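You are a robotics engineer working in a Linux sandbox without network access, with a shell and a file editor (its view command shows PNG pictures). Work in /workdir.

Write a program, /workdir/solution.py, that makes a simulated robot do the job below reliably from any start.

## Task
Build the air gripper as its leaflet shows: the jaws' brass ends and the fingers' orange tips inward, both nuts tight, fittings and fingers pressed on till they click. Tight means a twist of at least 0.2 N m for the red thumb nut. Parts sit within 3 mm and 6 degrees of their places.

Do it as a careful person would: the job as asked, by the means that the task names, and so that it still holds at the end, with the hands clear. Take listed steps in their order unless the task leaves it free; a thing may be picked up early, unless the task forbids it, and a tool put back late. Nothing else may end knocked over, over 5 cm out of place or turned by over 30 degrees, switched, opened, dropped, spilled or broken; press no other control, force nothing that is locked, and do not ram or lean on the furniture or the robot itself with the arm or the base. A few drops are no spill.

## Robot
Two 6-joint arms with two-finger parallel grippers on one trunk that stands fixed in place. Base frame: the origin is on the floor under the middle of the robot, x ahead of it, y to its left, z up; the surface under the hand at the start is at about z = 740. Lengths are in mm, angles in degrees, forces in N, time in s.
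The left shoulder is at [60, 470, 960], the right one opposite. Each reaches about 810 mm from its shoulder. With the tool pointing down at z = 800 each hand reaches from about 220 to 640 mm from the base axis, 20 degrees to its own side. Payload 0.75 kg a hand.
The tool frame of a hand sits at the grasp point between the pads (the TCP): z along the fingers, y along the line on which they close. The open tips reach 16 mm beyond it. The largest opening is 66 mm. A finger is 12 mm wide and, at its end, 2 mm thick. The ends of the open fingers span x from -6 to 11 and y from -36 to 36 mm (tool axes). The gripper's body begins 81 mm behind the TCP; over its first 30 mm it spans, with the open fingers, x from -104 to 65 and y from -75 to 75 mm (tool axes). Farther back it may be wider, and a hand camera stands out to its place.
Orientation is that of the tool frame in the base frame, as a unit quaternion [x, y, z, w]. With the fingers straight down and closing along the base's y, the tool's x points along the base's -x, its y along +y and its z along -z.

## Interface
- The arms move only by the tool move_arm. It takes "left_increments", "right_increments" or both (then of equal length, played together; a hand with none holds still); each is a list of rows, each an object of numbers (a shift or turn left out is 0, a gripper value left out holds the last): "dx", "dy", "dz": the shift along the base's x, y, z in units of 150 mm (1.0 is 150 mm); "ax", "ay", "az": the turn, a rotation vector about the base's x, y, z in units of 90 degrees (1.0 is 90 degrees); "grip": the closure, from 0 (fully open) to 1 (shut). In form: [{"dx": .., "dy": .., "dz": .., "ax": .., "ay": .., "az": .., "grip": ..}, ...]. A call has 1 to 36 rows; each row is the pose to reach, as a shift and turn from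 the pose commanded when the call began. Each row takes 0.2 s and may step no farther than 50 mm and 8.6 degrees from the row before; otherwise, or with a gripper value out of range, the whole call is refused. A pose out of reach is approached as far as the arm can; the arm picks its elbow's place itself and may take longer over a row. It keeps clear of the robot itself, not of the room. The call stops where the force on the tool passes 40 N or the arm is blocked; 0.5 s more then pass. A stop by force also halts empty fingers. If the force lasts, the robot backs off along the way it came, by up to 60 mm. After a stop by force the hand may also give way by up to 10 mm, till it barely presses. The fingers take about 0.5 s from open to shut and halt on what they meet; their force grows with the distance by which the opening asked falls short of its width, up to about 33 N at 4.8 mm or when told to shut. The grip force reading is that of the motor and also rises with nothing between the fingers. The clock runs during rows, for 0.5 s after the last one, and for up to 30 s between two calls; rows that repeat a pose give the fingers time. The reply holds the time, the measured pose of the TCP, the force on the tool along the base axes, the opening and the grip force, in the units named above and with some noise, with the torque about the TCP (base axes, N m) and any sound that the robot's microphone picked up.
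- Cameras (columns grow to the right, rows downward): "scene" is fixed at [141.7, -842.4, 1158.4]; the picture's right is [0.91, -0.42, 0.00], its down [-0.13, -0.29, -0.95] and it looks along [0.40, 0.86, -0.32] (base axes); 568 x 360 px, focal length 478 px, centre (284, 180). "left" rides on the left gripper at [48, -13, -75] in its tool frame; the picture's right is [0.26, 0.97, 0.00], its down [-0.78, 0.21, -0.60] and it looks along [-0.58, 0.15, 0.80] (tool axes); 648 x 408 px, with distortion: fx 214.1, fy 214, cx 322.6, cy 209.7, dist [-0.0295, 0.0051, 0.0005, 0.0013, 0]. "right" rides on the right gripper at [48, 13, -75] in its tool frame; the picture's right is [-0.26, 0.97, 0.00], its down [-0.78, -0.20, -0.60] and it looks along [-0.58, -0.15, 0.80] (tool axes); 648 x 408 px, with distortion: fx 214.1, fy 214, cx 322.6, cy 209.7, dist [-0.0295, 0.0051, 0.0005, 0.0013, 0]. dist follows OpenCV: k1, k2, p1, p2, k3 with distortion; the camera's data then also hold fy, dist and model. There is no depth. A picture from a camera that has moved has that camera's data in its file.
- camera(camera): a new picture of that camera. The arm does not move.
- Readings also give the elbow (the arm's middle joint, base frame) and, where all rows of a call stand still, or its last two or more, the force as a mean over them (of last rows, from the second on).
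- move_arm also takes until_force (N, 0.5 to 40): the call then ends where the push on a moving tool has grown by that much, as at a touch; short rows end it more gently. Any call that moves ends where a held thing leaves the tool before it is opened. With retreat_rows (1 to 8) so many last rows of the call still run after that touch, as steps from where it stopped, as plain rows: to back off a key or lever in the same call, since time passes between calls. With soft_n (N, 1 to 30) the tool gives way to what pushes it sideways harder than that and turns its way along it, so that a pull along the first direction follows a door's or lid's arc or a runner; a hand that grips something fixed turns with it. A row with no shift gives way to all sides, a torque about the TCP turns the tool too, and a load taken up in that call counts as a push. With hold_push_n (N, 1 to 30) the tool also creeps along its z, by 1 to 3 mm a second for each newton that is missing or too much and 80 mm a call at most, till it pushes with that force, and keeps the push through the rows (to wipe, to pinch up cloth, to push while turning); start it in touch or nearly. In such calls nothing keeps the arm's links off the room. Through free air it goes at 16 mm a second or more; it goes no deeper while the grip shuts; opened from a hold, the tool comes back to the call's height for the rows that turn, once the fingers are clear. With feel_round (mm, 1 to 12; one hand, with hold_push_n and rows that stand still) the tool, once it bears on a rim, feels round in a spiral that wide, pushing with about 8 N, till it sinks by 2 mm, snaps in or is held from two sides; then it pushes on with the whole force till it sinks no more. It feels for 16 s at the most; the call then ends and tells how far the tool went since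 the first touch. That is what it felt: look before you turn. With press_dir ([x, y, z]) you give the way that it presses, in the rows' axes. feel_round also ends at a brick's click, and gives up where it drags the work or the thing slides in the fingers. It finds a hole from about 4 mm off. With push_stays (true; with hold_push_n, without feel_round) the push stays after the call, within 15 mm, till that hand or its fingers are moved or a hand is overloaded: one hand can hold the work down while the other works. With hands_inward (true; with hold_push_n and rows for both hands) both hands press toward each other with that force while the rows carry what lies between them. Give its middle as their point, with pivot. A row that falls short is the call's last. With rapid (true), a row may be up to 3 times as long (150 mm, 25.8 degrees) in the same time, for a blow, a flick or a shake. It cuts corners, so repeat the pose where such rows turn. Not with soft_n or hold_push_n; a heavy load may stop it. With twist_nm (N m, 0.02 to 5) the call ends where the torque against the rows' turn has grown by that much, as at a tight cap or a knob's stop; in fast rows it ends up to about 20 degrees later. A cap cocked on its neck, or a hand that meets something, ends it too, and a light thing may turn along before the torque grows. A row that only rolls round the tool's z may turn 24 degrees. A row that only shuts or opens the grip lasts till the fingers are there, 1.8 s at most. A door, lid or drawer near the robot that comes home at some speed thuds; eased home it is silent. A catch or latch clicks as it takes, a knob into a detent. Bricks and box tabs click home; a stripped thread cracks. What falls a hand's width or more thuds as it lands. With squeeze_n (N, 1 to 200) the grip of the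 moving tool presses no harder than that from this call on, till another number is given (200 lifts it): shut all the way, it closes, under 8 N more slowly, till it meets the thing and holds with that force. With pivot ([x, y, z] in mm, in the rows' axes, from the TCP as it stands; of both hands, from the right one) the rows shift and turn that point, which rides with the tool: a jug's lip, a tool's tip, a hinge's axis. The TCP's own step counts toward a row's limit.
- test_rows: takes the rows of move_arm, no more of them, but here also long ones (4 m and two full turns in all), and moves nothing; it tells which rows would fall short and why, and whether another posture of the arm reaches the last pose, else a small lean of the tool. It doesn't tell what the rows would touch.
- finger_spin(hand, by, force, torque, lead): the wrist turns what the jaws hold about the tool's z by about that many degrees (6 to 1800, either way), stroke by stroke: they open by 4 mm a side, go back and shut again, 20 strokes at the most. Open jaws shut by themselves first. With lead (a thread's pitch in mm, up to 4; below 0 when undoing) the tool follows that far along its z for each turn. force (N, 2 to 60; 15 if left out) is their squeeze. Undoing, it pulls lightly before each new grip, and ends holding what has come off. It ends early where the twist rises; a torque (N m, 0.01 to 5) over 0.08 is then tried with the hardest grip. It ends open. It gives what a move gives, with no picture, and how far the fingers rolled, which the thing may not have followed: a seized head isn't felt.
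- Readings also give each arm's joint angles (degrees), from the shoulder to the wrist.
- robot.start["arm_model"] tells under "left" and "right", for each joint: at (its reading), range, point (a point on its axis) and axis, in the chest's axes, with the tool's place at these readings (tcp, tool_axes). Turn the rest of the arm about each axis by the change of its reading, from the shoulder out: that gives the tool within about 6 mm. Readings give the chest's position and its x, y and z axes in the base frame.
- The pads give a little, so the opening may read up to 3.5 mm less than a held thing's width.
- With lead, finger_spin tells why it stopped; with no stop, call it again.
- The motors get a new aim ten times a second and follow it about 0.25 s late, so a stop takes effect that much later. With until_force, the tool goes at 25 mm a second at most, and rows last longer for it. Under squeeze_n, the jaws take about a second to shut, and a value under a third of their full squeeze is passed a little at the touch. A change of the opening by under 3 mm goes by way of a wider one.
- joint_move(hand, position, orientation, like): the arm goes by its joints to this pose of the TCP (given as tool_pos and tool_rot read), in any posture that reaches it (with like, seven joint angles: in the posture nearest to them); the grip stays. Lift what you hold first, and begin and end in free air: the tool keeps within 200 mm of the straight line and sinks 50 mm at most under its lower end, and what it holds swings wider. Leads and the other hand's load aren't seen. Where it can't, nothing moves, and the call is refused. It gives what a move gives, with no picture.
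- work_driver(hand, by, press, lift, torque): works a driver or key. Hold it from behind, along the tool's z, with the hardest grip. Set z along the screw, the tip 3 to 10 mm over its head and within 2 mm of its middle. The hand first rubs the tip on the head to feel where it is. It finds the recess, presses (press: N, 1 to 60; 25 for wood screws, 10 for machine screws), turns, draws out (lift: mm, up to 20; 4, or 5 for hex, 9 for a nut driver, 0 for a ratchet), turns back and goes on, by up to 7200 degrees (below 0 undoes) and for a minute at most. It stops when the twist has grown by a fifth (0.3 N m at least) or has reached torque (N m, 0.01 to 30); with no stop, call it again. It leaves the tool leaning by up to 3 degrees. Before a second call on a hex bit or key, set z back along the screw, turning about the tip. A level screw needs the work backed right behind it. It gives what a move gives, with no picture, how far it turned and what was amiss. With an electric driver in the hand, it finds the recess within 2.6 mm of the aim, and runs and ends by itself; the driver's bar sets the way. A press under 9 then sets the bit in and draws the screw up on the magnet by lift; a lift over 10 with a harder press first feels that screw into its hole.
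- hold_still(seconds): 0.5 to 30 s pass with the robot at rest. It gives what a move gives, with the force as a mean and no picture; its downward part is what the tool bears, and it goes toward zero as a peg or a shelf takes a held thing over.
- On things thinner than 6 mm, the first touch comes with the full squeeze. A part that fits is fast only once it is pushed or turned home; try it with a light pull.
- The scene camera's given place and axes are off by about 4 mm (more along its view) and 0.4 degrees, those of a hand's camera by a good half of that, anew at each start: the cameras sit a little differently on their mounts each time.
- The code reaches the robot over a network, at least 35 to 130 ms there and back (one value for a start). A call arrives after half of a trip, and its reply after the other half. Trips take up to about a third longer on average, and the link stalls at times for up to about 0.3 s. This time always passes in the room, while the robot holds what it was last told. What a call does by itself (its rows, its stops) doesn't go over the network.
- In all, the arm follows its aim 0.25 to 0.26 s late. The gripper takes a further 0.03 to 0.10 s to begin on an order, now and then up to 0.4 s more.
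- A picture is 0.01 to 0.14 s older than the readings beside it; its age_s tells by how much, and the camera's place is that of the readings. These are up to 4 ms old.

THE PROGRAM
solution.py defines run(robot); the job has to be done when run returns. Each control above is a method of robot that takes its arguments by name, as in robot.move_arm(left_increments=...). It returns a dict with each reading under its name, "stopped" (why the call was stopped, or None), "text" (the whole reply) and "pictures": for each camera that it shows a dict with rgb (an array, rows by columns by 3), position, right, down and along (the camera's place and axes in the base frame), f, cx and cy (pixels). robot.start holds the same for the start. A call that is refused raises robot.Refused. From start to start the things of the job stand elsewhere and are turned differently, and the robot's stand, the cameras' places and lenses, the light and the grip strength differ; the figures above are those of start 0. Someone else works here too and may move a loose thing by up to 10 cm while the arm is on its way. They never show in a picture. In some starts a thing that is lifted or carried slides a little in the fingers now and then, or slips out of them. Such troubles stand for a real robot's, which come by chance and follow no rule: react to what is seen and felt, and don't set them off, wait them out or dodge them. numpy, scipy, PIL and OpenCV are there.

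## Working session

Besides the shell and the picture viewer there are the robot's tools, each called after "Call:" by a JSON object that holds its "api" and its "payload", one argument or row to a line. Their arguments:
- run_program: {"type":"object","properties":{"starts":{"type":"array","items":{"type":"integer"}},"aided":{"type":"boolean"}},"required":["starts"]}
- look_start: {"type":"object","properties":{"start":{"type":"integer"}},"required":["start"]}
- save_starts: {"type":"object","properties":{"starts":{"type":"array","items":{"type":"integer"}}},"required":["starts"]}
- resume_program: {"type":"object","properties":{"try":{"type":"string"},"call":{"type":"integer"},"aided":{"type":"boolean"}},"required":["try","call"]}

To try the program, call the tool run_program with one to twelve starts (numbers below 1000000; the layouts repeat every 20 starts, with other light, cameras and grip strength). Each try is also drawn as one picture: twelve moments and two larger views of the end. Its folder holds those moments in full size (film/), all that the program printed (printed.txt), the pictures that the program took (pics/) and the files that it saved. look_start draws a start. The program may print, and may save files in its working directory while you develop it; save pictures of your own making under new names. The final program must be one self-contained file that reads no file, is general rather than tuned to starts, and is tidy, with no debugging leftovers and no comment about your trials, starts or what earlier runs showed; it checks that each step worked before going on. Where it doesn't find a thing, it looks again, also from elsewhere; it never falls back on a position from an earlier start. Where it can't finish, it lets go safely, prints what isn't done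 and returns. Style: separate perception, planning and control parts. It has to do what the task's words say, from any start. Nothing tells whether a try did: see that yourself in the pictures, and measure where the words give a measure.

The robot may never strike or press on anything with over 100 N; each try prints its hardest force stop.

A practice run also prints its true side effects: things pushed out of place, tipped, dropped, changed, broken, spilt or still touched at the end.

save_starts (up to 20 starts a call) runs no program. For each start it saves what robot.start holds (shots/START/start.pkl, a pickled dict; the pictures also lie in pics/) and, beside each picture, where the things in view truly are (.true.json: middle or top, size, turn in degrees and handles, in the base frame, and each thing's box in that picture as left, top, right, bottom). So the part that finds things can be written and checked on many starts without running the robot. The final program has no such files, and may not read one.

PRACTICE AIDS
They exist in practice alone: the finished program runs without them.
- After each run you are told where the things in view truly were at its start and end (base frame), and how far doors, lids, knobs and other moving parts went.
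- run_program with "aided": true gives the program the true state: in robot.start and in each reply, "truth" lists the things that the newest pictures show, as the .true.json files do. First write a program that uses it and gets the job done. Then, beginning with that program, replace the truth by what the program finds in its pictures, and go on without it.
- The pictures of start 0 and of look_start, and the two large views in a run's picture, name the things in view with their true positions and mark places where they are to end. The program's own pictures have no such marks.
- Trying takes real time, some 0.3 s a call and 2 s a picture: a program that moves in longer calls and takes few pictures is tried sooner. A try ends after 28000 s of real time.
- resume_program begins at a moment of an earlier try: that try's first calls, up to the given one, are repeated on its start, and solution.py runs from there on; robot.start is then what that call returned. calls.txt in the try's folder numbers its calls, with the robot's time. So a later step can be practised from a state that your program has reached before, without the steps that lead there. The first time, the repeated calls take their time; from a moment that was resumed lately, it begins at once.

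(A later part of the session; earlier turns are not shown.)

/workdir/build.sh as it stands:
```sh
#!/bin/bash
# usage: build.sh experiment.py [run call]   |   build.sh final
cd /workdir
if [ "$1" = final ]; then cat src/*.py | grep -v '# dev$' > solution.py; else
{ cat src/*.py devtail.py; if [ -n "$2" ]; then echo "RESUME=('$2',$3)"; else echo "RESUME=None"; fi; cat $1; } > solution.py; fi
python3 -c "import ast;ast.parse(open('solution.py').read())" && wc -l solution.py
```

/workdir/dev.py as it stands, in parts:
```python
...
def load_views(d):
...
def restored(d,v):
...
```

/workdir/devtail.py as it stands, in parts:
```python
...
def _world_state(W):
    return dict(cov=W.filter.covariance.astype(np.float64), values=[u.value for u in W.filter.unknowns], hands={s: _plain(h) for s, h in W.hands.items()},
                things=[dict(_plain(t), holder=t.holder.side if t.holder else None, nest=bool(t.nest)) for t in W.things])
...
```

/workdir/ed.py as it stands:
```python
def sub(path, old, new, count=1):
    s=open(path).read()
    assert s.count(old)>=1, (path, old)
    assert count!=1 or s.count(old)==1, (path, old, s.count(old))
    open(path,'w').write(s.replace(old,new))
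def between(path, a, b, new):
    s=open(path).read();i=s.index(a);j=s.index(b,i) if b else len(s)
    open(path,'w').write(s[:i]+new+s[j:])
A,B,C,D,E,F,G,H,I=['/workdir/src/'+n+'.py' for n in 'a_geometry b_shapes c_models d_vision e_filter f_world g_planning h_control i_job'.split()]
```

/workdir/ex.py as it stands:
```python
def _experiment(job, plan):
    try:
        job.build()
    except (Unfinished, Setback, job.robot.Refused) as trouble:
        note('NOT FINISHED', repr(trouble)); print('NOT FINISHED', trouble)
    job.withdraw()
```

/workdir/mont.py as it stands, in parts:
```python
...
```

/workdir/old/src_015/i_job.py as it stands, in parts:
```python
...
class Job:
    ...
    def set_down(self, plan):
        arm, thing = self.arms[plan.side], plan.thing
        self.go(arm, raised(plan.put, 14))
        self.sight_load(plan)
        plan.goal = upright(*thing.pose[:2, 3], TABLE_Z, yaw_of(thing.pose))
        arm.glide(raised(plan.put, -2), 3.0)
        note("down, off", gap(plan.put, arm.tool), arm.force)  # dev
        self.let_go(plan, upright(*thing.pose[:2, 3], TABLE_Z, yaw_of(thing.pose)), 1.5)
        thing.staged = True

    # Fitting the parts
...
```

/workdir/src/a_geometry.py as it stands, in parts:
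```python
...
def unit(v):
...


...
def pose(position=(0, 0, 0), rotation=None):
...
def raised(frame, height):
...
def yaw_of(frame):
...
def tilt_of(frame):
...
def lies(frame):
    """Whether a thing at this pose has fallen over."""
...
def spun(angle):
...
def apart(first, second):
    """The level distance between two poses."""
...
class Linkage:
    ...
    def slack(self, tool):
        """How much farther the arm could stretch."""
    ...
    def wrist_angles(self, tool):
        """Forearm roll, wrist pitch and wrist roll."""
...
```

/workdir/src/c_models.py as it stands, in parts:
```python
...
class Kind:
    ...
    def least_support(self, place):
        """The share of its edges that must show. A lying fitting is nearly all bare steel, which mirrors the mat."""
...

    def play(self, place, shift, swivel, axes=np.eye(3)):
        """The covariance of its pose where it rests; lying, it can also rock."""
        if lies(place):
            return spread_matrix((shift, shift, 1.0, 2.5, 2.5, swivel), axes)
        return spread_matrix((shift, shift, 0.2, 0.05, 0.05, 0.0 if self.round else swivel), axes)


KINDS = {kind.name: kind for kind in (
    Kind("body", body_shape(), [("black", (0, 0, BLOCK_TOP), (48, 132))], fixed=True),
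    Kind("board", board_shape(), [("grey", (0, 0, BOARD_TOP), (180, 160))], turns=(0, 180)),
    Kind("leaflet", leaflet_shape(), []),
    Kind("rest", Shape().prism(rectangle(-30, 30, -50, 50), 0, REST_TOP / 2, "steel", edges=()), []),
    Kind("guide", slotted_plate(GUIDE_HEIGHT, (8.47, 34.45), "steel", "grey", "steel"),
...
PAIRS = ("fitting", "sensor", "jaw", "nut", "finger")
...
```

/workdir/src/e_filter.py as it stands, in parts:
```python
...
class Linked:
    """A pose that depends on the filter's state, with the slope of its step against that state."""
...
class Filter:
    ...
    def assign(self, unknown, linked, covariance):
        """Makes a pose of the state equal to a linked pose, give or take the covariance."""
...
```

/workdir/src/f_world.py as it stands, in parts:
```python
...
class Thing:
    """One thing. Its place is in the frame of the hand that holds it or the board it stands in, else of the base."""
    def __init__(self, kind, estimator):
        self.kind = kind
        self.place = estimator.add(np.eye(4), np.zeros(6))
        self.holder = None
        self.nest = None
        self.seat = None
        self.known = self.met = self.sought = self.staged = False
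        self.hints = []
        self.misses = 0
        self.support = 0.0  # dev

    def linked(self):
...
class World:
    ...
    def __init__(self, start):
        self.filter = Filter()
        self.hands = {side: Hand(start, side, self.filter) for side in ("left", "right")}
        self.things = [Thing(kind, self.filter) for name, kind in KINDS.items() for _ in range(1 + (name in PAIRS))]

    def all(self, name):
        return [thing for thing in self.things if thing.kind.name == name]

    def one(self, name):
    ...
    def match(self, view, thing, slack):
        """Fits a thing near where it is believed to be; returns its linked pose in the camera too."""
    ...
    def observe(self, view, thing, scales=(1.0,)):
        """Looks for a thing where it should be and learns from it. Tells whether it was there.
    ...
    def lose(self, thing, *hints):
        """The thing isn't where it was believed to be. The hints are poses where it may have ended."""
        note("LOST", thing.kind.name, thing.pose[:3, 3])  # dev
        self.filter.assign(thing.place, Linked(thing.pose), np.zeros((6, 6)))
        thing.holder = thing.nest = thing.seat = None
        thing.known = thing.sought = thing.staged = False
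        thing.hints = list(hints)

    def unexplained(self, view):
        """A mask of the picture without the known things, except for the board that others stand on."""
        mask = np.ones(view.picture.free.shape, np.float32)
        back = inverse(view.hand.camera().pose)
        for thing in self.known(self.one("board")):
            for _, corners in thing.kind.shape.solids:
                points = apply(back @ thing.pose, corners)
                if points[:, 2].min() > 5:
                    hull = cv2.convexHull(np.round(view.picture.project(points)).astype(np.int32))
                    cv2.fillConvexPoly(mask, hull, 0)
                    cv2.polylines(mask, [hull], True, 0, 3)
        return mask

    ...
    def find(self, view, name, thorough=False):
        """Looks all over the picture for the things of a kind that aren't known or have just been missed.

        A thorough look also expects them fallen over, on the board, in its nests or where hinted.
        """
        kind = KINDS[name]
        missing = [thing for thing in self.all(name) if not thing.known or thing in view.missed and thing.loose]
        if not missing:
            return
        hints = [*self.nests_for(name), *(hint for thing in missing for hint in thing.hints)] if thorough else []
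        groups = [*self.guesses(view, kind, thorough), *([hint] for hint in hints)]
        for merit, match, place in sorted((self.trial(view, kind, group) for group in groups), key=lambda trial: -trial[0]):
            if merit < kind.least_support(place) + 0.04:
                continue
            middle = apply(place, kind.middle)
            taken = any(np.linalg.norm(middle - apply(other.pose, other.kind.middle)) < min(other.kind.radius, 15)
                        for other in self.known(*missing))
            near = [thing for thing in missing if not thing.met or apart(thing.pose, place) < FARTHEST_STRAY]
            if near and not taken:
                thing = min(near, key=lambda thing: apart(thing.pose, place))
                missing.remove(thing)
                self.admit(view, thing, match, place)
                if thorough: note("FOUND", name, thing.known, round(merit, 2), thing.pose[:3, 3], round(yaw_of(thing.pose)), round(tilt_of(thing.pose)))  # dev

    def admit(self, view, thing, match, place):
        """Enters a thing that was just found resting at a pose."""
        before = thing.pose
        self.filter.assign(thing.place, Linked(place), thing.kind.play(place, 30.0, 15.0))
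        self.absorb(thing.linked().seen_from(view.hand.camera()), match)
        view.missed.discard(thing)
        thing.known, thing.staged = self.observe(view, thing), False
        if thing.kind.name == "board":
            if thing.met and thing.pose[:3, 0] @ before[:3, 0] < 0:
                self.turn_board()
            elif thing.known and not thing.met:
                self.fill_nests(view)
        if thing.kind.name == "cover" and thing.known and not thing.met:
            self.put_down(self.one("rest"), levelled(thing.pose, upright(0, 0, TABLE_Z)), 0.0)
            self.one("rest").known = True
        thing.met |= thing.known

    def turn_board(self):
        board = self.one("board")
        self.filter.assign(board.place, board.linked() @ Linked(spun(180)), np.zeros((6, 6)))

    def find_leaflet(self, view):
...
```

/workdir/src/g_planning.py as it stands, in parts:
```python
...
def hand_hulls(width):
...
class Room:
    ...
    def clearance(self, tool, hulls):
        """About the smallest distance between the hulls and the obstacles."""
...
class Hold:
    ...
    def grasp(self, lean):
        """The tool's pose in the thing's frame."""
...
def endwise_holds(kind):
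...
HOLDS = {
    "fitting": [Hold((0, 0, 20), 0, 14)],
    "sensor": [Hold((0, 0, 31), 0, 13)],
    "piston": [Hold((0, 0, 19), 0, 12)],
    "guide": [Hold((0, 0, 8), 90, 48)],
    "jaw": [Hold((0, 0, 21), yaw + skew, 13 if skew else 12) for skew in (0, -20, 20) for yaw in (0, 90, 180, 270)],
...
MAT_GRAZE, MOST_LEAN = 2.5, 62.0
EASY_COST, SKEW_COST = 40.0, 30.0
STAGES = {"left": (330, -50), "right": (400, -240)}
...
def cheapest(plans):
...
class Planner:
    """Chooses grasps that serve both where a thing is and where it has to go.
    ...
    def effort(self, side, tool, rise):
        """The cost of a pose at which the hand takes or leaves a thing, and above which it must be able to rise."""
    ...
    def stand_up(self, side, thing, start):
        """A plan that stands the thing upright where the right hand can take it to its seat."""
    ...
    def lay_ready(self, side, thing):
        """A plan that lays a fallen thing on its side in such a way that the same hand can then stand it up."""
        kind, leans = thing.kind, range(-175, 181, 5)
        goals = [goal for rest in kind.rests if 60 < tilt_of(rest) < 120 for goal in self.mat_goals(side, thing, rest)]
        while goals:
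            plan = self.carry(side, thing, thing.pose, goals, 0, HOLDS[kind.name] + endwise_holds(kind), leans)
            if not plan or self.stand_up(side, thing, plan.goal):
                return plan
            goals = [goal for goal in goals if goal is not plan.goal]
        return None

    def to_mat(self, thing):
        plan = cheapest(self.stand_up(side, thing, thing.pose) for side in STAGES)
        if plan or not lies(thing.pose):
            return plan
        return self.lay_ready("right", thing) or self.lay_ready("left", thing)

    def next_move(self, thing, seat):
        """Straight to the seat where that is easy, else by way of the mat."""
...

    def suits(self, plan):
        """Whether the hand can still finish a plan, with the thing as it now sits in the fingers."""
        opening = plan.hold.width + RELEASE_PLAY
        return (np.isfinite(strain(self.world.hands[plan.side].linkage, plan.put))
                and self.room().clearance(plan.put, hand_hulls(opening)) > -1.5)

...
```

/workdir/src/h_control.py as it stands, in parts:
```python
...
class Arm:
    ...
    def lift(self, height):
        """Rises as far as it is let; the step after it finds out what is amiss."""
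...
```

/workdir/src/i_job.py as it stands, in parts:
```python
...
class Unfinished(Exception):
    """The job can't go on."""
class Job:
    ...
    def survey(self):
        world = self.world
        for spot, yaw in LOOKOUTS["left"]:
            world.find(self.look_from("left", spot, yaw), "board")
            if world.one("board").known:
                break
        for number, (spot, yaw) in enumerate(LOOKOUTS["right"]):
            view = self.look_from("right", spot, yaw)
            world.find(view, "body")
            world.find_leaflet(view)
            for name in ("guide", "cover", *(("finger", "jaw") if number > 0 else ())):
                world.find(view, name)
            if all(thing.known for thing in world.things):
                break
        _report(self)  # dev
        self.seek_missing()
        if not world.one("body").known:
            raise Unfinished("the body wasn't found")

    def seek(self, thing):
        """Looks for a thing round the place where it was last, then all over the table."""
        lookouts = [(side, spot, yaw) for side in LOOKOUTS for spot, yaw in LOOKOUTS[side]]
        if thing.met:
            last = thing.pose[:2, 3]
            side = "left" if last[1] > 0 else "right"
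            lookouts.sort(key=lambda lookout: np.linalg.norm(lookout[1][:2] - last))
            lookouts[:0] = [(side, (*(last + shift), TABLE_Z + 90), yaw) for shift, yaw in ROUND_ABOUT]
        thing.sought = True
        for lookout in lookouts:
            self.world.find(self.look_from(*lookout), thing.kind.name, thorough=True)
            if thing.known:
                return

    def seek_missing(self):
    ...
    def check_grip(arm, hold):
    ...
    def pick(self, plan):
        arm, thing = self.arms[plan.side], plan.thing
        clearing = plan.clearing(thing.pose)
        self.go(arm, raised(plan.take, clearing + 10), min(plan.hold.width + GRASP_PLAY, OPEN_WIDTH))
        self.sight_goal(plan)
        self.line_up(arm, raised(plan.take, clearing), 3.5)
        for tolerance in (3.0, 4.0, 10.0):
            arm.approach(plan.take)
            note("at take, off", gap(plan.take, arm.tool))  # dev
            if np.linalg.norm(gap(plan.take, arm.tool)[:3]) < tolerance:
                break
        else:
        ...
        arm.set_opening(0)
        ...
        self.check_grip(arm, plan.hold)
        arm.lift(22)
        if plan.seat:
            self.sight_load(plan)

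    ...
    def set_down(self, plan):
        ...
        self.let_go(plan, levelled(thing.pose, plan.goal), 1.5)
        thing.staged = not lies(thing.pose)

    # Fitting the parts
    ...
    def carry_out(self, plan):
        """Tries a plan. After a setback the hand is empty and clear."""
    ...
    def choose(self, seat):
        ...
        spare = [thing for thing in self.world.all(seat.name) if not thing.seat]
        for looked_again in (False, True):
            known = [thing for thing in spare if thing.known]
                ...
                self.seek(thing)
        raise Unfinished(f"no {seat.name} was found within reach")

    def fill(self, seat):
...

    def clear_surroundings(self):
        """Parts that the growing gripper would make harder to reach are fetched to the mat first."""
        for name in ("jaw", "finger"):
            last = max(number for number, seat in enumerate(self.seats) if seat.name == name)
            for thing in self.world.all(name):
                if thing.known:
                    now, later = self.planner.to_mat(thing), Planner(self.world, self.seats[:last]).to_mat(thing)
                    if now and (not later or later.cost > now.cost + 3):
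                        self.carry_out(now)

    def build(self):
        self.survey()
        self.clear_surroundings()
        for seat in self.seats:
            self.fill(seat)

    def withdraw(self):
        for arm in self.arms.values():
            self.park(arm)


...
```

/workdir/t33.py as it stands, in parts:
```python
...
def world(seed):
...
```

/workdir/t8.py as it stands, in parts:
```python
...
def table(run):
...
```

```bash
cd /workdir && python3 - <<'E'
from ed import *
# planner
sub(G,"EASY_COST, SKEW_COST = 40.0, 30.0","EASY_COST, AWKWARD_COST, SKEW_COST = 40.0, 75.0, 30.0")
sub(G,'''            if not plan or self.stand_up(side, thing, plan.goal):
                return plan
''','''            sequel = plan and self.stand_up(side, thing, plan.goal)
            if not plan or sequel and sequel.cost < AWKWARD_COST:
                return plan
''')
sub(G,'''        if plan or not lies(thing.pose):
            return plan
        return self.lay_ready("right", thing) or self.lay_ready("left", thing)
''','''        if not lies(thing.pose) or plan and (plan.cost < AWKWARD_COST or thing.staged):
            return plan
        return cheapest([plan, self.lay_ready("right", thing) or self.lay_ready("left", thing)])
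''')
sub(G,'''    def suits(self, plan):''','''    def early_move(self, thing, seats):
        """A plan that fetches a thing to the mat if the seats, once filled, would make it harder to reach."""
        now, later = self.to_mat(thing), Planner(self.world, seats).to_mat(thing)
        return now if now and (not later or later.cost > now.cost + 3) else None

    def suits(self, plan):''')
# models
sub(C,'''    def play(self, place''','''    def least_merit(self, place):
        """What it takes to be believed when found anew. Much else has the guide's straight, grey edges."""
        return self.least_support(place) + (0.14 if self.name == "guide" else 0.04)

    def play(self, place''')
# world
sub(F,"        self.known = self.met = self.sought = self.staged = False\n        self.hints = []\n",
      "        self.known = self.met = self.sought = self.staged = self.may_wait = False\n        self.hints, self.shunned = [], []\n")
sub(F,'''        self.things = [Thing(kind, self.filter) for name, kind in KINDS.items() for _ in range(1 + (name in PAIRS))]
''','''        self.things = [Thing(kind, self.filter) for name, kind in KINDS.items() for _ in range(1 + (name in PAIRS))]
        self.bearers = self.one("board"), self.one("rest")
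        self.body_votes = 0.0
''')
sub(F,'''        thing.known = thing.sought = thing.staged = False
        thing.hints = list(hints)
''','''        thing.known = thing.sought = False
        thing.hints = list(hints)

    def doubt(self, thing):
        """What was taken for the thing may be something else, and the thing may be anywhere."""
        thing.shunned += [thing.pose] * thing.known
        thing.met = False
        self.lose(thing)
''')
sub(F,'''except for the board that others stand on."""''','''except for those that others stand on."""''')
sub(F,'''for thing in self.known(self.one("board")):''','''for thing in self.known(*self.bearers):''')
sub(F,'''            if merit < kind.least_support(place) + 0.04:
                continue
''','''            if merit < kind.least_merit(place) or any(apart(place, other) < 25 for thing in missing for other in thing.shunned):
                continue
''')
sub(F,'''for other in self.known(*missing))''','''for other in self.known(*missing, *self.bearers))''')
sub(F,"thing.known, thing.staged = self.observe(view, thing), False","thing.known, thing.staged, thing.may_wait = self.observe(view, thing), False, False")
sub(F,"                self.turn_board()\n            elif","                self.turn_round(thing)\n            elif")
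sub(F,"            self.turn_board()\n        for name","            self.turn_round(board)\n        for name")
sub(F,'''    def turn_board(self):
        board = self.one("board")
        self.filter.assign(board.place, board.linked() @ Linked(spun(180)), np.zeros((6, 6)))
''','''    def turn_round(self, thing):
        self.filter.assign(thing.place, thing.linked() @ Linked(spun(180)), np.zeros((6, 6)))

    def find_body(self, view):
        """The body looks much the same when turned half round; it is taken as the pictures so far fit best."""
        body = self.one("body")
        self.find(view, "body")
        if body.known:
            matches = []
            for _ in range(2):
                matches.append(self.match(view, body, body.slack())[1])
                self.turn_round(body)
            self.body_votes += (matches[0].support - matches[1].support) * min(match.expected for match in matches)
            if self.body_votes < 0:
                self.body_votes *= -1
                self.turn_round(body)
''')
# job
sub(I,'''            world.find(view, "body")
''','''            world.find_body(view)
''')
sub(I,'''            if all(thing.known for thing in world.things):
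                break
''','''            if all(thing.known for thing in world.things) and world.body_votes > 12:
                break
''')
sub(I,'''        """Looks for a thing round the place where it was last, then all over the table."""''',
'''        """Looks for a thing where it was last or a little back along its way, then all over the table."""''')
sub(I,'''            last = thing.pose[:2, 3]
''','''            back = (thing.hints[0] - thing.pose)[:2, 3] if thing.hints else np.zeros(2)
            last = thing.pose[:2, 3] + min(np.linalg.norm(back), 70) * unit(back)
''')
sub(I,'''        arm.lift(22)
        if plan.seat:''','''        arm.lift(22)
        self.check_grip(arm, plan.hold)
        if plan.seat:''')
sub(I,"        thing.staged = not lies(thing.pose)\n","        thing.staged = True\n")
between(I,"        for looked_again in (False, True):","        raise Unfinished(f\"no {seat.name}",'''        for forget in (lambda thing: self.world.lose(thing, thing.pose), self.world.doubt, None):
            known = [thing for thing in spare if thing.known]
            known = [thing for thing in known if apart(thing.pose, seat.pose) < 12] or known
            plans = list(filter(None, (self.planner.next_move(thing, seat) for thing in known)))
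            if plans:
                return min(plans, key=lambda plan: (not plan.seat, plan.cost))
            for thing in spare if forget else ():
                forget(thing)
                self.seek(thing)
''')
between(I,"    def clear_surroundings(self):","    def withdraw",'''    def clear_surroundings(self):
        """Parts that the growing gripper would make harder to reach are fetched to the mat first."""
        for name in ("jaw", "finger"):
            last = max(number for number, seat in enumerate(self.seats) if seat.name == name)
            for thing, _ in itertools.product(self.world.all(name), range(3)):
                self.seek_missing()
                if thing.known and not (thing.seat or thing.staged or thing.may_wait):
                    plan = self.planner.early_move(thing, self.seats[:last])
                    thing.may_wait = not plan
                    if plan:
                        self.carry_out(plan)

    def build(self):
        self.survey()
        for seat in self.seats:
            self.clear_surroundings()
            self.fill(seat)

''')
E
sed -n 20,30p src/a_geometry.py; sed -n 95,104p src/a_geometry.py; grep -n "staged" src/*.py
```

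```text
UP = np.array([0.0, 0.0, 1.0])
TABLE_Z = 740.0


def unit(v):
    v = np.asarray(v, float)
    return v / np.maximum(np.linalg.norm(v, axis=-1, keepdims=True), 1e-12)


def turn(vector):
    """The resting pose, slid and swivelled on its level to where the frame is."""
    swivel = turn_vector(frame[:3, :3] @ rest[:3, :3].T)[2]
    return pose((*frame[:2, 3], rest[2, 3]), turn((0, 0, swivel)) @ rest[:3, :3])


def apart(first, second):
    """The level distance between two poses."""
    return float(np.linalg.norm(first[:2, 3] - second[:2, 3]))


src/f_world.py:21:        self.known = self.met = self.sought = self.staged = self.may_wait = False
src/f_world.py:326:        thing.known, thing.staged, thing.may_wait = self.observe(view, thing), False, False
src/g_planning.py:356:        if not lies(thing.pose) or plan and (plan.cost < AWKWARD_COST or thing.staged):
src/g_planning.py:363:        if direct and (direct.cost < EASY_COST or thing.staged):
src/i_job.py:214:        thing.staged = True
src/i_job.py:425:                if thing.known and not (thing.seat or thing.staged or thing.may_wait):
```

```bash
cd /workdir && cat > t36.py <<'E'
from dev import *
note=lambda *a:print('  ',*a)
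V={v['call']:v for v in load_views('021_start204')}
for c in (268,272,276):
    W,view=restored('021_start204',V[c]);W.one('cover').hints=[];W.one('cover').shunned=[];W.find(view,'cover',True);print(c,W.one('cover').known)
V={v['call']:v for v in load_views('021_start216')}
W,view=restored('021_start216',V[6]);W.find_body(view);print(yaw_of(W.one('body').pose),W.body_votes)
V={v['call']:v for v in load_views('021_start203')}
for c in (31,250):
    c=max(k for k in V if k<=c)
    W,view=restored('021_start203',V[c]);P=Planner(W)
    for t in W.all('jaw'):
        if lies(t.pose):
            t0=time.time();p=P.to_mat(t);print(c,p and (p.side,p.lean,p.hold.yaw,p.hold.endwise,p.cost,tilt_of(p.goal),tilt_of(p.take)),time.time()-t0)
E
python3 t36.py; cat exd.py; grep -n "finger" runs/021_start211/notes.txt | grep -i "seated\|rise"; grep -n "finger" runs/021_start217/notes.txt | grep -i "seated\|rise"; grep -B3 -A12 "isn't where" runs/021_start212/notes.txt | cut -c1-150 | head -60
```

```text
def _experiment(job, plan):
    job.survey()
    W = job.world
    x = W.one('board').pose[0, 3]; g = W.one('guide').pose[0, 3]
    names = ['fitting', 'sensor', 'nut', 'piston'] if x < 440 and g < 365 else ['jaw', 'finger', 'jaw', 'finger'] if x > 490 else ['piston', 'finger', 'cover', 'nut']
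    note('NAMES', names)
    used = []
    for k, name in enumerate(names):
        thing = next(t for t in W.all(name) if t not in used); used.append(thing)
        if not thing.known: continue
        plan = job.planner.to_mat(thing); arm = job.arms[plan.side]
        note('DROP', name)
        try:
            job.pick(plan)
            above = raised(plan.put, 60)
            job.go(arm, above)
            arm.play([nudged(arm.aim, np.array([4.0 * i * (k % 2), -5.0 * i, 0, 0, 3.0 * i, 0])) for i in range(1, 4)])
            arm.play([nudged(arm.aim, np.array([6.0 * i * (k % 2), -6.0 * i, 0, 0, 0, 0])) for i in range(1, 5)], plan.hold.width + 10)
        except Setback as s: note('SETBACK', s)
        W.lose(thing); job.back_off(arm, plan.hold.width + 10)
        for _ in range(5):
            job.seek_missing()
            if not thing.known: note('NOT FOUND'); break
            plan = job.planner.to_mat(thing)
            if not plan: note('NO PLAN'); break
            job.carry_out(plan)
            if thing.staged: break
        view = job.look(arm if not plan else job.arms[plan.side]); _sighted(job, view, thing)
    job.withdraw()
456:[531 1044s] rise finger 0.47 [ 0.1 -0.2 -0.1  0.1  0.  -0.1]
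457:[531 1044s] SEATED finger -0.1
481:[550 1074s] rise finger 0.44 [ 0.   0.3 -0.3 -0.3 -0.1  0.2]
482:[550 1074s] SEATED finger -0.3
472:[606 1316s] rise finger 0.49 [-0.1 -0.6  0.3  0.5  0.6 -0.1]
473:[606 1316s] SEATED finger 0.3
500:[628 1352s] rise finger 0.5 [1.2 0.7 1.  0.2 0.7 0.2]
501:[628 1352s] SEATED finger 1.0
[187 386s]    sight guide MISS 
[187 386s] LOST guide [ 363.2 -236.7  740.1]
[187 386s] FOUND guide True 0.48 [ 312.7 -289.5  740. ] 19 0
[187 386s] SETBACK the guide isn't where it was
[189 390s] PLAN guide right lean 4  yaw -71 seat 16
[191 393s]    look right rest MISS; cover MISS
[191 393s]    sight guide MISS 
[191 393s] LOST guide [ 312.7 -289.5  740. ]
[191 393s] FOUND guide True 0.49 [ 302.5 -258.5  740. ] 19 0
[191 393s] SETBACK the guide isn't where it was
[193 397s] PLAN guide right lean 4  yaw -71 seat 15
[195 400s]    look right fitting MISS; rest MISS
[195 400s]    sight guide 0.54 
[196 402s] lined up [-0.9  0.5  1.4  0.1 -0.  -0. ]
[197 403s] at take, off [ 0.   0.1 -0.9  0.2  0.   0.2]
[198 405s] closed 47.6 32.8 [ 0.  -0.2 -0.7  0.   0.1  0.1]
[200 406s]    look right guide MISS; fitting MISS
[200 406s]    sight guide(held) 0.48 
[200 406s] in hand [ 0.6 -0.1  0.8  0.2 -0.1  0. ]
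[202 411s]    look right guide MISS; piston MISS
[202 411s]    sight guide(held) 0.56 
[202 411s] in hand [ 0.7 -0.1  0.8  0.2 -0.1  0. ]Traceback (most recent call last):
  File "/workdir/t36.py", line 5, in <module>
    W,view=restored('021_start204',V[c]);W.one('cover').hints=[];W.one('cover').shunned=[];W.find(view,'cover',True);print(c,W.one('cover').known)
                                                                                           ~~~~~~^^^^^^^^^^^^^^^^^^^
  File "/workdir/src/f_world.py", line 318, in find
    if thorough: note("FOUND", name, thing.known, round(merit, 2), thing.pose[:3, 3], round(yaw_of(thing.pose)), round(tilt_of(thing.pose)))  # dev
                 ~~~~^^^^^^^^^^^^^^^^^^^^^^^^^^^^^^^^^^^^^^^^^^^^^^^^^^^^^^^^^^^^^^^^^^^^^^^^^^^^^^^^^^^^^^^^^^^^^^^^^^^^^^^^^^^^^^^^^^^^^^^
  File "<string>", line 29, in note
NameError: name '_TAP' is not defined. Did you mean: '_Tap'?
```

```bash
cd /workdir && cat >> dev.py <<'E'
def note(*a): print('   note:',*a)
E
python3 t36.py
```

```text
   note: FOUND cover True 0.47 [ 544.1 -305.5  752. ] -6 0
268 True
   note: FOUND cover True 0.53 [ 543.4 -305.8  752. ] -6 0
272 True
   note: FOUND cover True 0.53 [ 543.7 -306.1  752. ] -6 0
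276 True
0.482187291267966 28.60632890848525
31 None 0.821265459060669
244 None 0.8548495769500732
```

```bash
cd /workdir && cat > t38.py <<'E'
from dev import *
V={v['call']:v for v in load_views('021_start203')}
W,view=restored('021_start203',V[31]);P=Planner(W)
t=[t for t in W.all('jaw') if lies(t.pose)][0]
room=P.room(t,also=[(t.kind,t.pose)]);L=W.hands['right'].linkage
for h in endwise_holds(t.kind)+HOLDS['jaw'][:4]:
    for lean in range(-175,181,5):
        tool=t.pose@h.grasp(lean)
        if tilt_of(tool)<115 or abs(tool[2,1])>.36: continue
        hulls=hand_hulls(min(h.width+16,66))
        print(h.endwise,h.yaw,lean,'tilt',round(180-tilt_of(tool)),'slack',round(L.slack(tool)),round(L.slack(raised(tool,25))),'eff %.0f'%P.effort('right',tool,25),L.wrist_angles(tool),'clear',[round(room.clearance(tool,[x]),1) for x in hulls]) if L.slack(tool)>0 else 0
E
python3 t38.py | sed 's/np.float64//g'
```

```text
True 0 -70 tilt 20 slack 5 5 eff inf (4.364712248168982, 61.81357289181192, -17.369794648548456) clear [(16.7), (-2.2), 40.0, (32.1), (4.9), (6.3), (3.5), (34.8)]
True 0 -65 tilt 25 slack 21 22 eff 27 (7.147500256312719, 48.51243652610528, -20.108170848516302) clear [(12.7), (-9.8), 40.0, (23.7), (4.6), (6.0), (0.6), (31.6)]
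True 0 -60 tilt 30 slack 37 38 eff 19 (11.173616575237755, 38.252324869746225, -24.097322899993323) clear [(8.4), (-12.2), 40.0, (15.9), (4.3), (5.7), (-3.2), (29.9)]
True 0 -55 tilt 35 slack 51 52 eff 23 (17.511524998860104, 29.271492280892318, -30.443678977164453) clear [(3.7), (-14.8), 40.0, (5.7), (4.1), (5.4), (-4.6), (30.9)]
True 0 -50 tilt 40 slack 65 66 eff 31 (28.465902739253256, 21.45445980283761, -41.449216070313504) clear [(-1.7), (-14.8), 40.0, (-5.9), (3.9), (5.2), (-9.3), (26.1)]
True 0 -45 tilt 45 slack 76 79 eff 39 (48.874888903290206, 15.495766067685725, -61.94480729139667) clear [(-8.7), (-12.6), 40.0, (-16.9), (3.7), (5.1), (-15.0), (21.9)]
True 0 -40 tilt 50 slack 86 89 eff inf (82.07029378502853, 13.277283497368828, -95.25320201857743) clear [(-14.3), (-14.2), (22.2), (-18.4), (2.3), (5.0), (-16.9), (18.9)]
True 0 -35 tilt 55 slack 95 98 eff inf (113.08814842614187, 15.934747978526346, -126.39950998209994) clear [(-17.1), (-17.2), (18.1), (-18.4), (0.4), (4.9), (-10.7), (13.3)]
True 0 -30 tilt 60 slack 101 106 eff inf (130.95485828887163, 21.43935010983283, -144.39680616553878) clear [(-20.9), (-18.2), (11.0), (-18.4), (-0.6), (4.9), (-7.7), (10.8)]
True 0 -25 tilt 65 slack 105 111 eff inf (140.56240085117727, 27.9249199788433, -154.12074428403093) clear [(-20.9), (-18.2), (-1.0), (-18.4), (-2.8), (4.9), (-11.7), (5.6)]
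True 180 25 tilt 65 slack 106 112 eff inf (141.25428696219726, 28.54765069807392, 25.002070909749413) clear [(-20.9), (3.1), (-55.9), (-21.7), (5.5), (-4.5), (2.9), (-4.6)]
True 180 30 tilt 60 slack 103 107 eff inf (132.29050994704178, 22.05410154311208, 34.07230270193366) clear [(-20.9), (8.0), (-43.3), (-18.4), (5.5), (-3.9), (5.2), (-5.2)]
True 180 35 tilt 55 slack 97 101 eff inf (115.7304162321495, 16.3976406446336, 50.757312881910224) clear [(-20.1), (12.3), (-30.4), (-18.4), (5.5), (-1.6), (8.4), (-11.9)]
True 180 40 tilt 50 slack 89 92 eff inf (86.19444410595634, 13.280476889199944, 80.41934155604638) clear [(-14.1), (17.3), (-28.4), (-18.4), (5.5), (0.2), (12.6), (-13.8)]
True 180 45 tilt 45 slack 79 82 eff 44 (52.08764173573377, 14.90442904415314, 114.63904686106545) clear [(-12.6), (20.4), (-28.2), (-18.4), (5.6), (1.4), (12.9), (-11.8)]
True 180 50 tilt 40 slack 68 70 eff 44 (30.142591592565008, 20.504086756351107, 136.67198743291755) clear [(-5.2), (24.4), (-25.2), (-11.3), (5.7), (3.3), (17.4), (-9.3)]
True 180 55 tilt 35 slack 55 57 eff 41 (18.38391524814332, 28.094899105573244, 148.48345596641306) clear [(0.9), (28.3), (-18.6), (0.3), (5.8), (4.5), 40.0, (-3.6)]
True 180 60 tilt 30 slack 41 42 eff 39 (11.660606312514957, 36.84299234622101, 155.21565804156495) clear [(5.7), (31.2), (-9.5), (11.5), (6.0), (4.7), 40.0, (1.6)]
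True 180 65 tilt 25 slack 26 26 eff 43 (7.4368093388383985, 46.71447416810751, 159.39770653395288) clear [(10.7), (34.0), (-8.4), (19.1), (6.2), (4.9), 40.0, (6.1)]
True 180 70 tilt 20 slack 10 10 eff inf (4.558580605942586, 58.66002699602349, 162.19123850913536) clear [(15.8), 40.0, (-8.4), (27.3), (6.5), (5.2), 40.0, (9.8)]
```

```bash
cd /workdir && for r in runs/020* runs/021*; do grep -H "SETBACK\|heard: pop\|thud\|force" $r/notes.txt | grep -v "doesn't click" | sed 's/runs\///; s/\/notes.txt//' | cut -c1-130; done; cat t29.py | head -30
```

```text
020_start206:[230 495s] SETBACK in deliver the jaw catches on its way in
020_start206:[238 508s] SETBACK in deliver the jaw catches on its way in
020_start206:[246 520s] SETBACK in deliver the jaw catches on its way in
020_start207:[600 1120s] SETBACK in deliver the finger catches on its way in
020_start207:[608 1134s] SETBACK in deliver the finger catches on its way in
020_start208:[81 154s] SETBACK in deliver the sensor catches on its way in
020_start208:[90 171s] SETBACK in deliver the sensor catches on its way in
020_start208:[100 187s] SETBACK in deliver the sensor catches on its way in
020_start208:[123 240s] SETBACK in deliver the sensor catches on its way in
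020_start208:[554 1146s] SETBACK in deliver the finger catches on its way in
020_start213:[239 478s] SETBACK in deliver the cover catches on its way in
020_start213:[248 491s] SETBACK in deliver the cover catches on its way in
021_start203:[19 48s] SETBACK in deliver stopped in row 9 (right hand): the held thing left the tool; the commanded pose is now th
021_start203:[19 48s] SETBACK the fingers don't hold the part
021_start203:[172 407s] SETBACK in deliver stopped in row 9 (right hand): the held thing left the tool; the commanded pose is now 
021_start203:[172 407s] SETBACK the fingers don't hold the part
021_start203:[190 441s] SETBACK in deliver the piston catches on its way in
021_start204:[20 61s] SETBACK in deliver the fingers don't hold the part
021_start204:[20 61s] SETBACK the fingers don't hold the part
021_start204:[58 156s] SETBACK in deliver the fitting catches on its way in
021_start204:[104 231s] SETBACK in deliver the sensor catches on its way in
021_start204:[110 240s] SETBACK in deliver the sensor catches on its way in
021_start204:[116 250s] SETBACK in deliver the sensor catches on its way in
021_start204:[264 522s] SETBACK in deliver stopped in row 9 (right hand): the held thing left the tool; the commanded pose is now 
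021_start204:[264 522s] SETBACK the fingers don't hold the part
021_start205:[161 319s] SETBACK the piston isn't where it was
021_start212:[175 368s] SETBACK in deliver the piston catches on its way in
021_start212:[187 386s] SETBACK the guide isn't where it was
021_start212:[191 393s] SETBACK the guide isn't where it was
021_start214:[91 175s] SETBACK in deliver the sensor catches on its way in
021_start214:[170 306s] SETBACK the guide isn't where it was
021_start214:[174 313s] SETBACK the guide isn't where it was
021_start215:[68 133s] SETBACK in deliver the fitting catches on its way in
021_start215:[215 376s] SETBACK in deliver the jaw catches on its way in
021_start216:[276 446s] SETBACK in deliver the fitting catches on its way in
021_start217:[206 486s] SETBACK the jaw isn't where it was
021_start217:[451 960s] SETBACK the fingers don't hold the part
021_start218:[24 59s] SETBACK in deliver the fitting catches on its way in
021_start219:[68 136s] SETBACK in deliver the fitting catches on its way in
021_start220:[172 307s] SETBACK in deliver stopped in row 8 (right hand): the held thing left the tool; the commanded pose is now 
021_start220:[172 307s] SETBACK the fingers don't hold the part
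import re,glob,sys,numpy as np
for f in sorted(sum((glob.glob(f'runs/{p}*/notes.txt') for p in sys.argv[1:]),[])):
    plan=None;seq=[];ih=''
    def flush(end):
        global seq
        if any('S' in s for s in seq) : print(f[5:17],plan,ih,' '.join(seq),end)
        seq=[]
    for l in open(f):
        m=re.search(r'PLAN (\w+) \w+ lean (\S+)',l)
        if m: plan=m.group(1)+' '+m.group(2)
        m=re.search(r'in hand \[(.*?)\]',l)
        if m: v=np.array(m.group(1).split(),float);ih='ih(%.0f,%.0f,%.0f°)'%(v[0],v[2],v[4])
        m=re.search(r'sunk to (\S+) \[(.*?)\]',l)
        if m: h=float(m.group(1));v=np.array(m.group(2).split(),float);seq.append('%.0f:%.1f'%(h,h-v[2]))
        m=re.search(r'STIRRED \[(.*?)\]',l)
        if m: v=np.array(m.group(1).split(),float);seq.append('S%.1f(%.1f,%.1f)'%(h-v[2],-v[0],-v[1]))
        if 'SETBACK' in l: flush('FAIL')
        if 'SEATED' in l: flush('ok')
```

```bash
cd /workdir && python3 t29.py 021; sed -n 88,130p runs/021_start204/notes.txt | cut -c1-140;  grep -B8 -A25 "451 960s. SETBACK" runs/021_start217/notes.txt | cut -c1-150
```

```text
021_start203 fitting 24 ih(1,2,-2°) 6:10.9 S7.5(1.1,0.9) 2:2.5 -3:1.0 ok
021_start203 sensor 20 ih(-1,1,-1°) 15:18.3 S16.1(0.7,1.2) 9:9.6 3:5.1 -3:-0.2 ok
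021_start203 piston 4 ih(-2,-0,-1°) 8:12.8 S13.0(0.8,2.9) FAIL
021_start204 fitting 0 ih(-1,1,-0°) 6:10.2 S9.5(2.7,1.1) FAIL
021_start204 fitting 0 ih(-0,1,1°) 6:10.5 S6.0(1.6,0.1) 2:1.9 -3:0.1 ok
021_start204 sensor 20 ih(-0,1,-1°) 15:19.0 S19.2(1.5,0.1) FAIL
021_start204 sensor 20 ih(0,1,0°) 15:19.4 S19.0(0.9,0.7) FAIL
021_start204 sensor 20 ih(1,0,1°) 15:19.3 S18.3(0.1,2.0) FAIL
021_start204 sensor 20 ih(0,-1,-1°) 15:17.9 9:12.4 S13.5(0.3,1.1) 3:2.3 -3:0.3 ok
021_start204 guide 4 ih(0,1,0°) 25:24.4 19:20.2 14:15.3 8:12.1 S8.3(-0.3,-0.5) 3:4.8 -3:2.0 ok
021_start205 fitting 0 ih(-2,0,-1°) 6:9.7 S8.0(1.6,0.2) 2:1.5 -3:0.5 ok
021_start205 sensor 20 ih(-2,1,-1°) 15:18.3 S14.2(0.8,0.4) 9:9.5 3:4.7 -3:0.8 ok
021_start205 guide 4 ih(4,1,1°) 25:26.5 19:22.0 14:16.7 8:11.9 S8.9(-0.2,-0.4) 3:5.1 -3:0.7 ok
021_start211 fitting 0 ih(0,1,-1°) 6:9.0 2:8.6 S2.5(1.6,0.1) -3:-0.2 ok
021_start212 sensor 20 ih(4,-0,-0°) 15:18.3 S17.8(0.1,1.1) 9:11.2 3:7.0 S5.7(0.5,0.7) -3:0.1 ok
021_start212 sensor 0 ih(-0,-2,-1°) 15:19.6 S15.3(0.7,-0.1) 9:9.7 3:3.2 -3:0.2 ok
021_start212 piston 4 ih(-2,-2,-2°) 8:11.5 S12.0(-0.8,-1.1) FAIL
021_start212 guide 4 ih(1,1,-0°) 25:26.3 19:22.6 S18.3(-0.3,-0.3) 14:13.3 8:10.7 3:6.2 S2.9(-0.2,-0.6) -3:-0.3 ok
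021_start214 sensor 20 ih(0,2,-0°) 15:20.2 S21.2(1.3,1.7) FAIL
021_start214 sensor 0 ih(2,1,0°) 15:18.4 S14.6(0.4,-0.4) 9:8.7 3:4.4 -3:0.2 ok
021_start215 fitting 0 ih(1,1,-0°) 6:9.7 S10.1(1.4,1.7) FAIL
021_start215 jaw 8 ih(-1,1,-0°) 7:11.6 S10.9(0.4,0.7) FAIL
021_start216 fitting 8 ih(-2,-0,0°) 6:10.6 S9.8(0.2,1.6) FAIL
021_start217 fitting 0 ih(1,1,0°) 6:9.8 S6.1(0.9,0.6) 2:2.1 -3:1.2 ok
021_start217 piston 0 ih(-0,-0,0°) 8:11.5 S8.0(-0.2,-0.0) 2:3.6 -3:-0.7 ok
021_start217 guide 0 ih(0,-0,0°) 25:20.2 19:17.9 14:15.2 8:10.4 3:6.1 S2.4(-0.6,-0.3) -3:1.1 ok
021_start217 finger 24 ih(-2,-2,0°) 8:12.2 S8.0(1.2,1.0) 2:3.6 -3:1.2 ok
021_start218 fitting 12 ih(1,-1,2°) 6:11.5 S11.6(3.2,1.3) FAIL
021_start218 sensor 24 ih(-2,0,-1°) 15:15.2 9:10.0 3:6.8 S5.7(0.5,0.8) -3:4.9 S4.0(1.1,1.3) ok
021_start218 jaw 12 ih(0,0,-0°) 7:10.2 S8.1(1.7,0.9) 2:3.2 -3:0.6 ok
021_start219 fitting 0 ih(0,-0,-0°) 6:9.6 S4.0(0.5,-0.1) 2:0.3 -3:0.3 ok
021_start219 fitting 0 ih(0,0,-0°) 6:10.1 S9.7(0.9,0.4) FAIL
021_start219 fitting 0 ih(0,0,-0°) 6:10.0 S6.3(0.6,-0.1) 2:2.5 -3:0.9 ok
021_start219 sensor 20 ih(1,0,-1°) 15:18.4 S15.7(0.4,0.4) 9:11.8 3:6.9 S4.3(0.1,0.3) -3:-0.5 ok
021_start220 fitting 24 ih(-1,0,-2°) 6:9.5 S6.2(0.8,0.2) 2:1.8 -3:0.5 ok
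021_start220 sensor 20 ih(0,1,-1°) 15:18.5 S17.7(-0.1,0.3) 9:10.1 3:4.0 -3:0.1 ok
021_start220 jaw 12 ih(1,-2,-1°) 7:9.0 2:5.3 S5.0(0.1,1.0) -3:2.7 ok
[89 202s] PLAN sensor right lean 20  yaw -127 seat 35
[91 208s]    look right sensor 0.58; piston 0.47
[91 208s]    sight sensor 0.50 
[92 210s] lined up [-0.1  1.1  2.   0.1 -0.2  0.4]
[93 212s] at take, off [-0.2 -0.9 -1.9 -0.2  0.2 -0.1]
[94 213s] closed 11.8 23.1 [-0.3 -0.9 -0.7 -0.1  0.3 -0.4]
[96 215s]    look right sensor MISS; sensor 0.55
[96 215s]    sight sensor(held) 0.60 
[96 215s] in hand [ 0.1 -0.2  0.4  0.3 -0.6 -0.1]
[98 220s]    look right sensor MISS; fitting MISS
[98 220s]    sight sensor(held) 0.60 
[98 220s] in hand [-0.  -0.3  0.7  0.4 -0.8 -0.1]
[99 222s] lined up [-0.5 -1.1 -1.9 -0.1  0.6 -0.2]
[100 222s]    look right sensor MISS; fitting MISS
[100 222s]    sight sensor(held) 0.63 
[100 222s] in hand [-0.2 -0.3  0.8  0.4 -0.9 -0.1]
[101 224s] lined up [ 1.2 -2.3 -0.7 -0.3 -0.1 -0. ]
[102 225s] lined up [-0.7  0.6  0.8  0.  -0.  -0.1]
[103 227s] sunk to 15.0 [-1.8 -0.5 -4.  -0.3  0.7  0.1] [5.5 3.6 9.5]
[104 231s] STIRRED [-1.5 -0.1 -4.2 -0.2  0.6  0.2] [15.8 12.1 -0.7]
[104 231s] SETBACK in deliver the sensor catches on its way in
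[106 233s] lined up [ 1.1  0.9  4.8  0.1 -0.1 -0.1]
[107 233s]    look right sensor MISS; fitting MISS
[107 233s]    sight sensor(held) 0.57 
[107 233s] in hand [ 0.3 -0.2  0.6  0.3  0.1 -0. ]
[108 235s] lined up [ 0.9  0.3  2.4  0.2 -0.5 -0. ]
[109 236s] sunk to 15.0 [ 1.2  0.1 -4.4 -0.4  0.   0.2] [-4.1 -3.6  6.9]
[110 240s] STIRRED [-0.9 -0.7 -4.  -0.3  0.4  0.3] [14.1 11.8 -0.4]
[110 240s] SETBACK in deliver the sensor catches on its way in
[112 243s] lined up [0.5 1.  1.2 0.3 0.  0.1]
[113 243s]    look right sensor MISS; fitting MISS
[113 243s]    sight sensor(held) 0.53 
[113 243s] in hand [ 0.7 -0.2  0.4  0.3  0.8  0. ]
[114 245s] lined up [ 0.1 -1.2 -1.1 -0.3 -0.   0.5]
[115 246s] sunk to 15.0 [ 0.6 -0.3 -4.3 -0.7  0.1 -0. ] [-6.6 -4.2  5.5]
[116 250s] STIRRED [-0.1 -2.  -3.3 -0.8  0.5 -0.3] [15.9 12.9 -0.9]
[116 250s] SETBACK in deliver the sensor catches on its way in
[119 258s]    look right sensor MISS; cover 0.57
[119 258s]    sight sensor(held) 0.34 
[119 258s] in hand [ 2.4 -0.2  0.7  0.3  2.7  0. ]
[120 262s] down, off [-0.8  0.5  0.   0.2  0.7 -0.1] [0.2 0.5 9.8]
[122 265s] PLAN sensor right lean 20  yaw -112 seat 35
[124 272s]    look right nut 0.40; nut 0.57
[444 947s] rise nut 0.46 [ 0.2  0.   1.4  0.1 -0.2  0. ]
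[444 947s] PLAN nut right lean 28  yaw -134 seat 30
[446 953s]    look right sensor 0.52; fitting MISS
[446 953s]    sight nut 0.61 
[447 955s] lined up [ 0.9  2.1  1.8  0.4 -0.4  0.5]
[448 956s] at take, off [-2.1 -0.8 -2.9 -0.2 -0.1 -0.1]
[449 957s] at take, off [-1.8  0.9  2.2  0.1  0.1 -0. ]
[450 958s] closed 25.0 20.8 [-0.9 -0.1  0.9 -0.   0.5 -0. ]
[451 960s] SETBACK the fingers don't hold the part
[451 960s] LOST nut [475.   53.8 776.6]
[456 970s]    look left sensor MISS; fitting MISS
[456 970s] FOUND nut True 0.58 [475.5  55.1 755.4] 16 0
[456 970s] PLAN nut right lean 28  yaw -119 seat 31
[459 981s]    look right sensor MISS; fitting MISS
[459 981s]    sight nut 0.60 
[460 983s] lined up [-1.8 -0.7 -1.8  0.1  0.1 -0.2]
[461 985s] at take, off [-1.3 -1.4 -1.7 -0.4  0.2 -0.1]
[462 986s] closed 24.5 20.7 [-1.3 -1.8 -0.7 -0.5  0.3 -0.1]
[464 987s]    look right nut MISS; sensor MISS
[464 987s]    sight nut(held) 0.63 
[464 987s] in hand [ 1.8 -0.  -0.8  0.1 -0.  -0. ]
[466 992s]    look right nut MISS; jaw 0.48
[466 992s]    sight nut(held) 0.64 
[466 992s] in hand [ 1.6 -0.  -0.6  0.2 -0.2 -0. ]
[467 994s] lined up [ 2.1 -2.1  1.4 -0.1 -0.1 -0.5]
[468 994s]    look right nut MISS; jaw 0.44
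[468 994s]    sight nut(held) 0.61 
[468 994s] in hand [ 1.5 -0.  -0.5  0.1 -0.2 -0. ]
[469 997s] lined up [-0.3  1.1 -0.4  0.4 -0.2 -0.1]
[470 998s] sunk to -3.4 [-0.6 -0.7 -4.1 -0.4  0.1  0.2] [-0.3 -1.4 12.4]
[474 1003s]    look right jaw 0.50; cover 0.49
[474 1003s] rise nut 0.56 [ 0.5  0.1 -0.1 -0.1 -0.4 -0. ]
[474 1003s] SEATED nut -0.1
[476 1011s]    look right jaw 0.51; cover 0.66
```

```bash
cd /workdir && ./build.sh ex.py
```

```text
2374 solution.py
```

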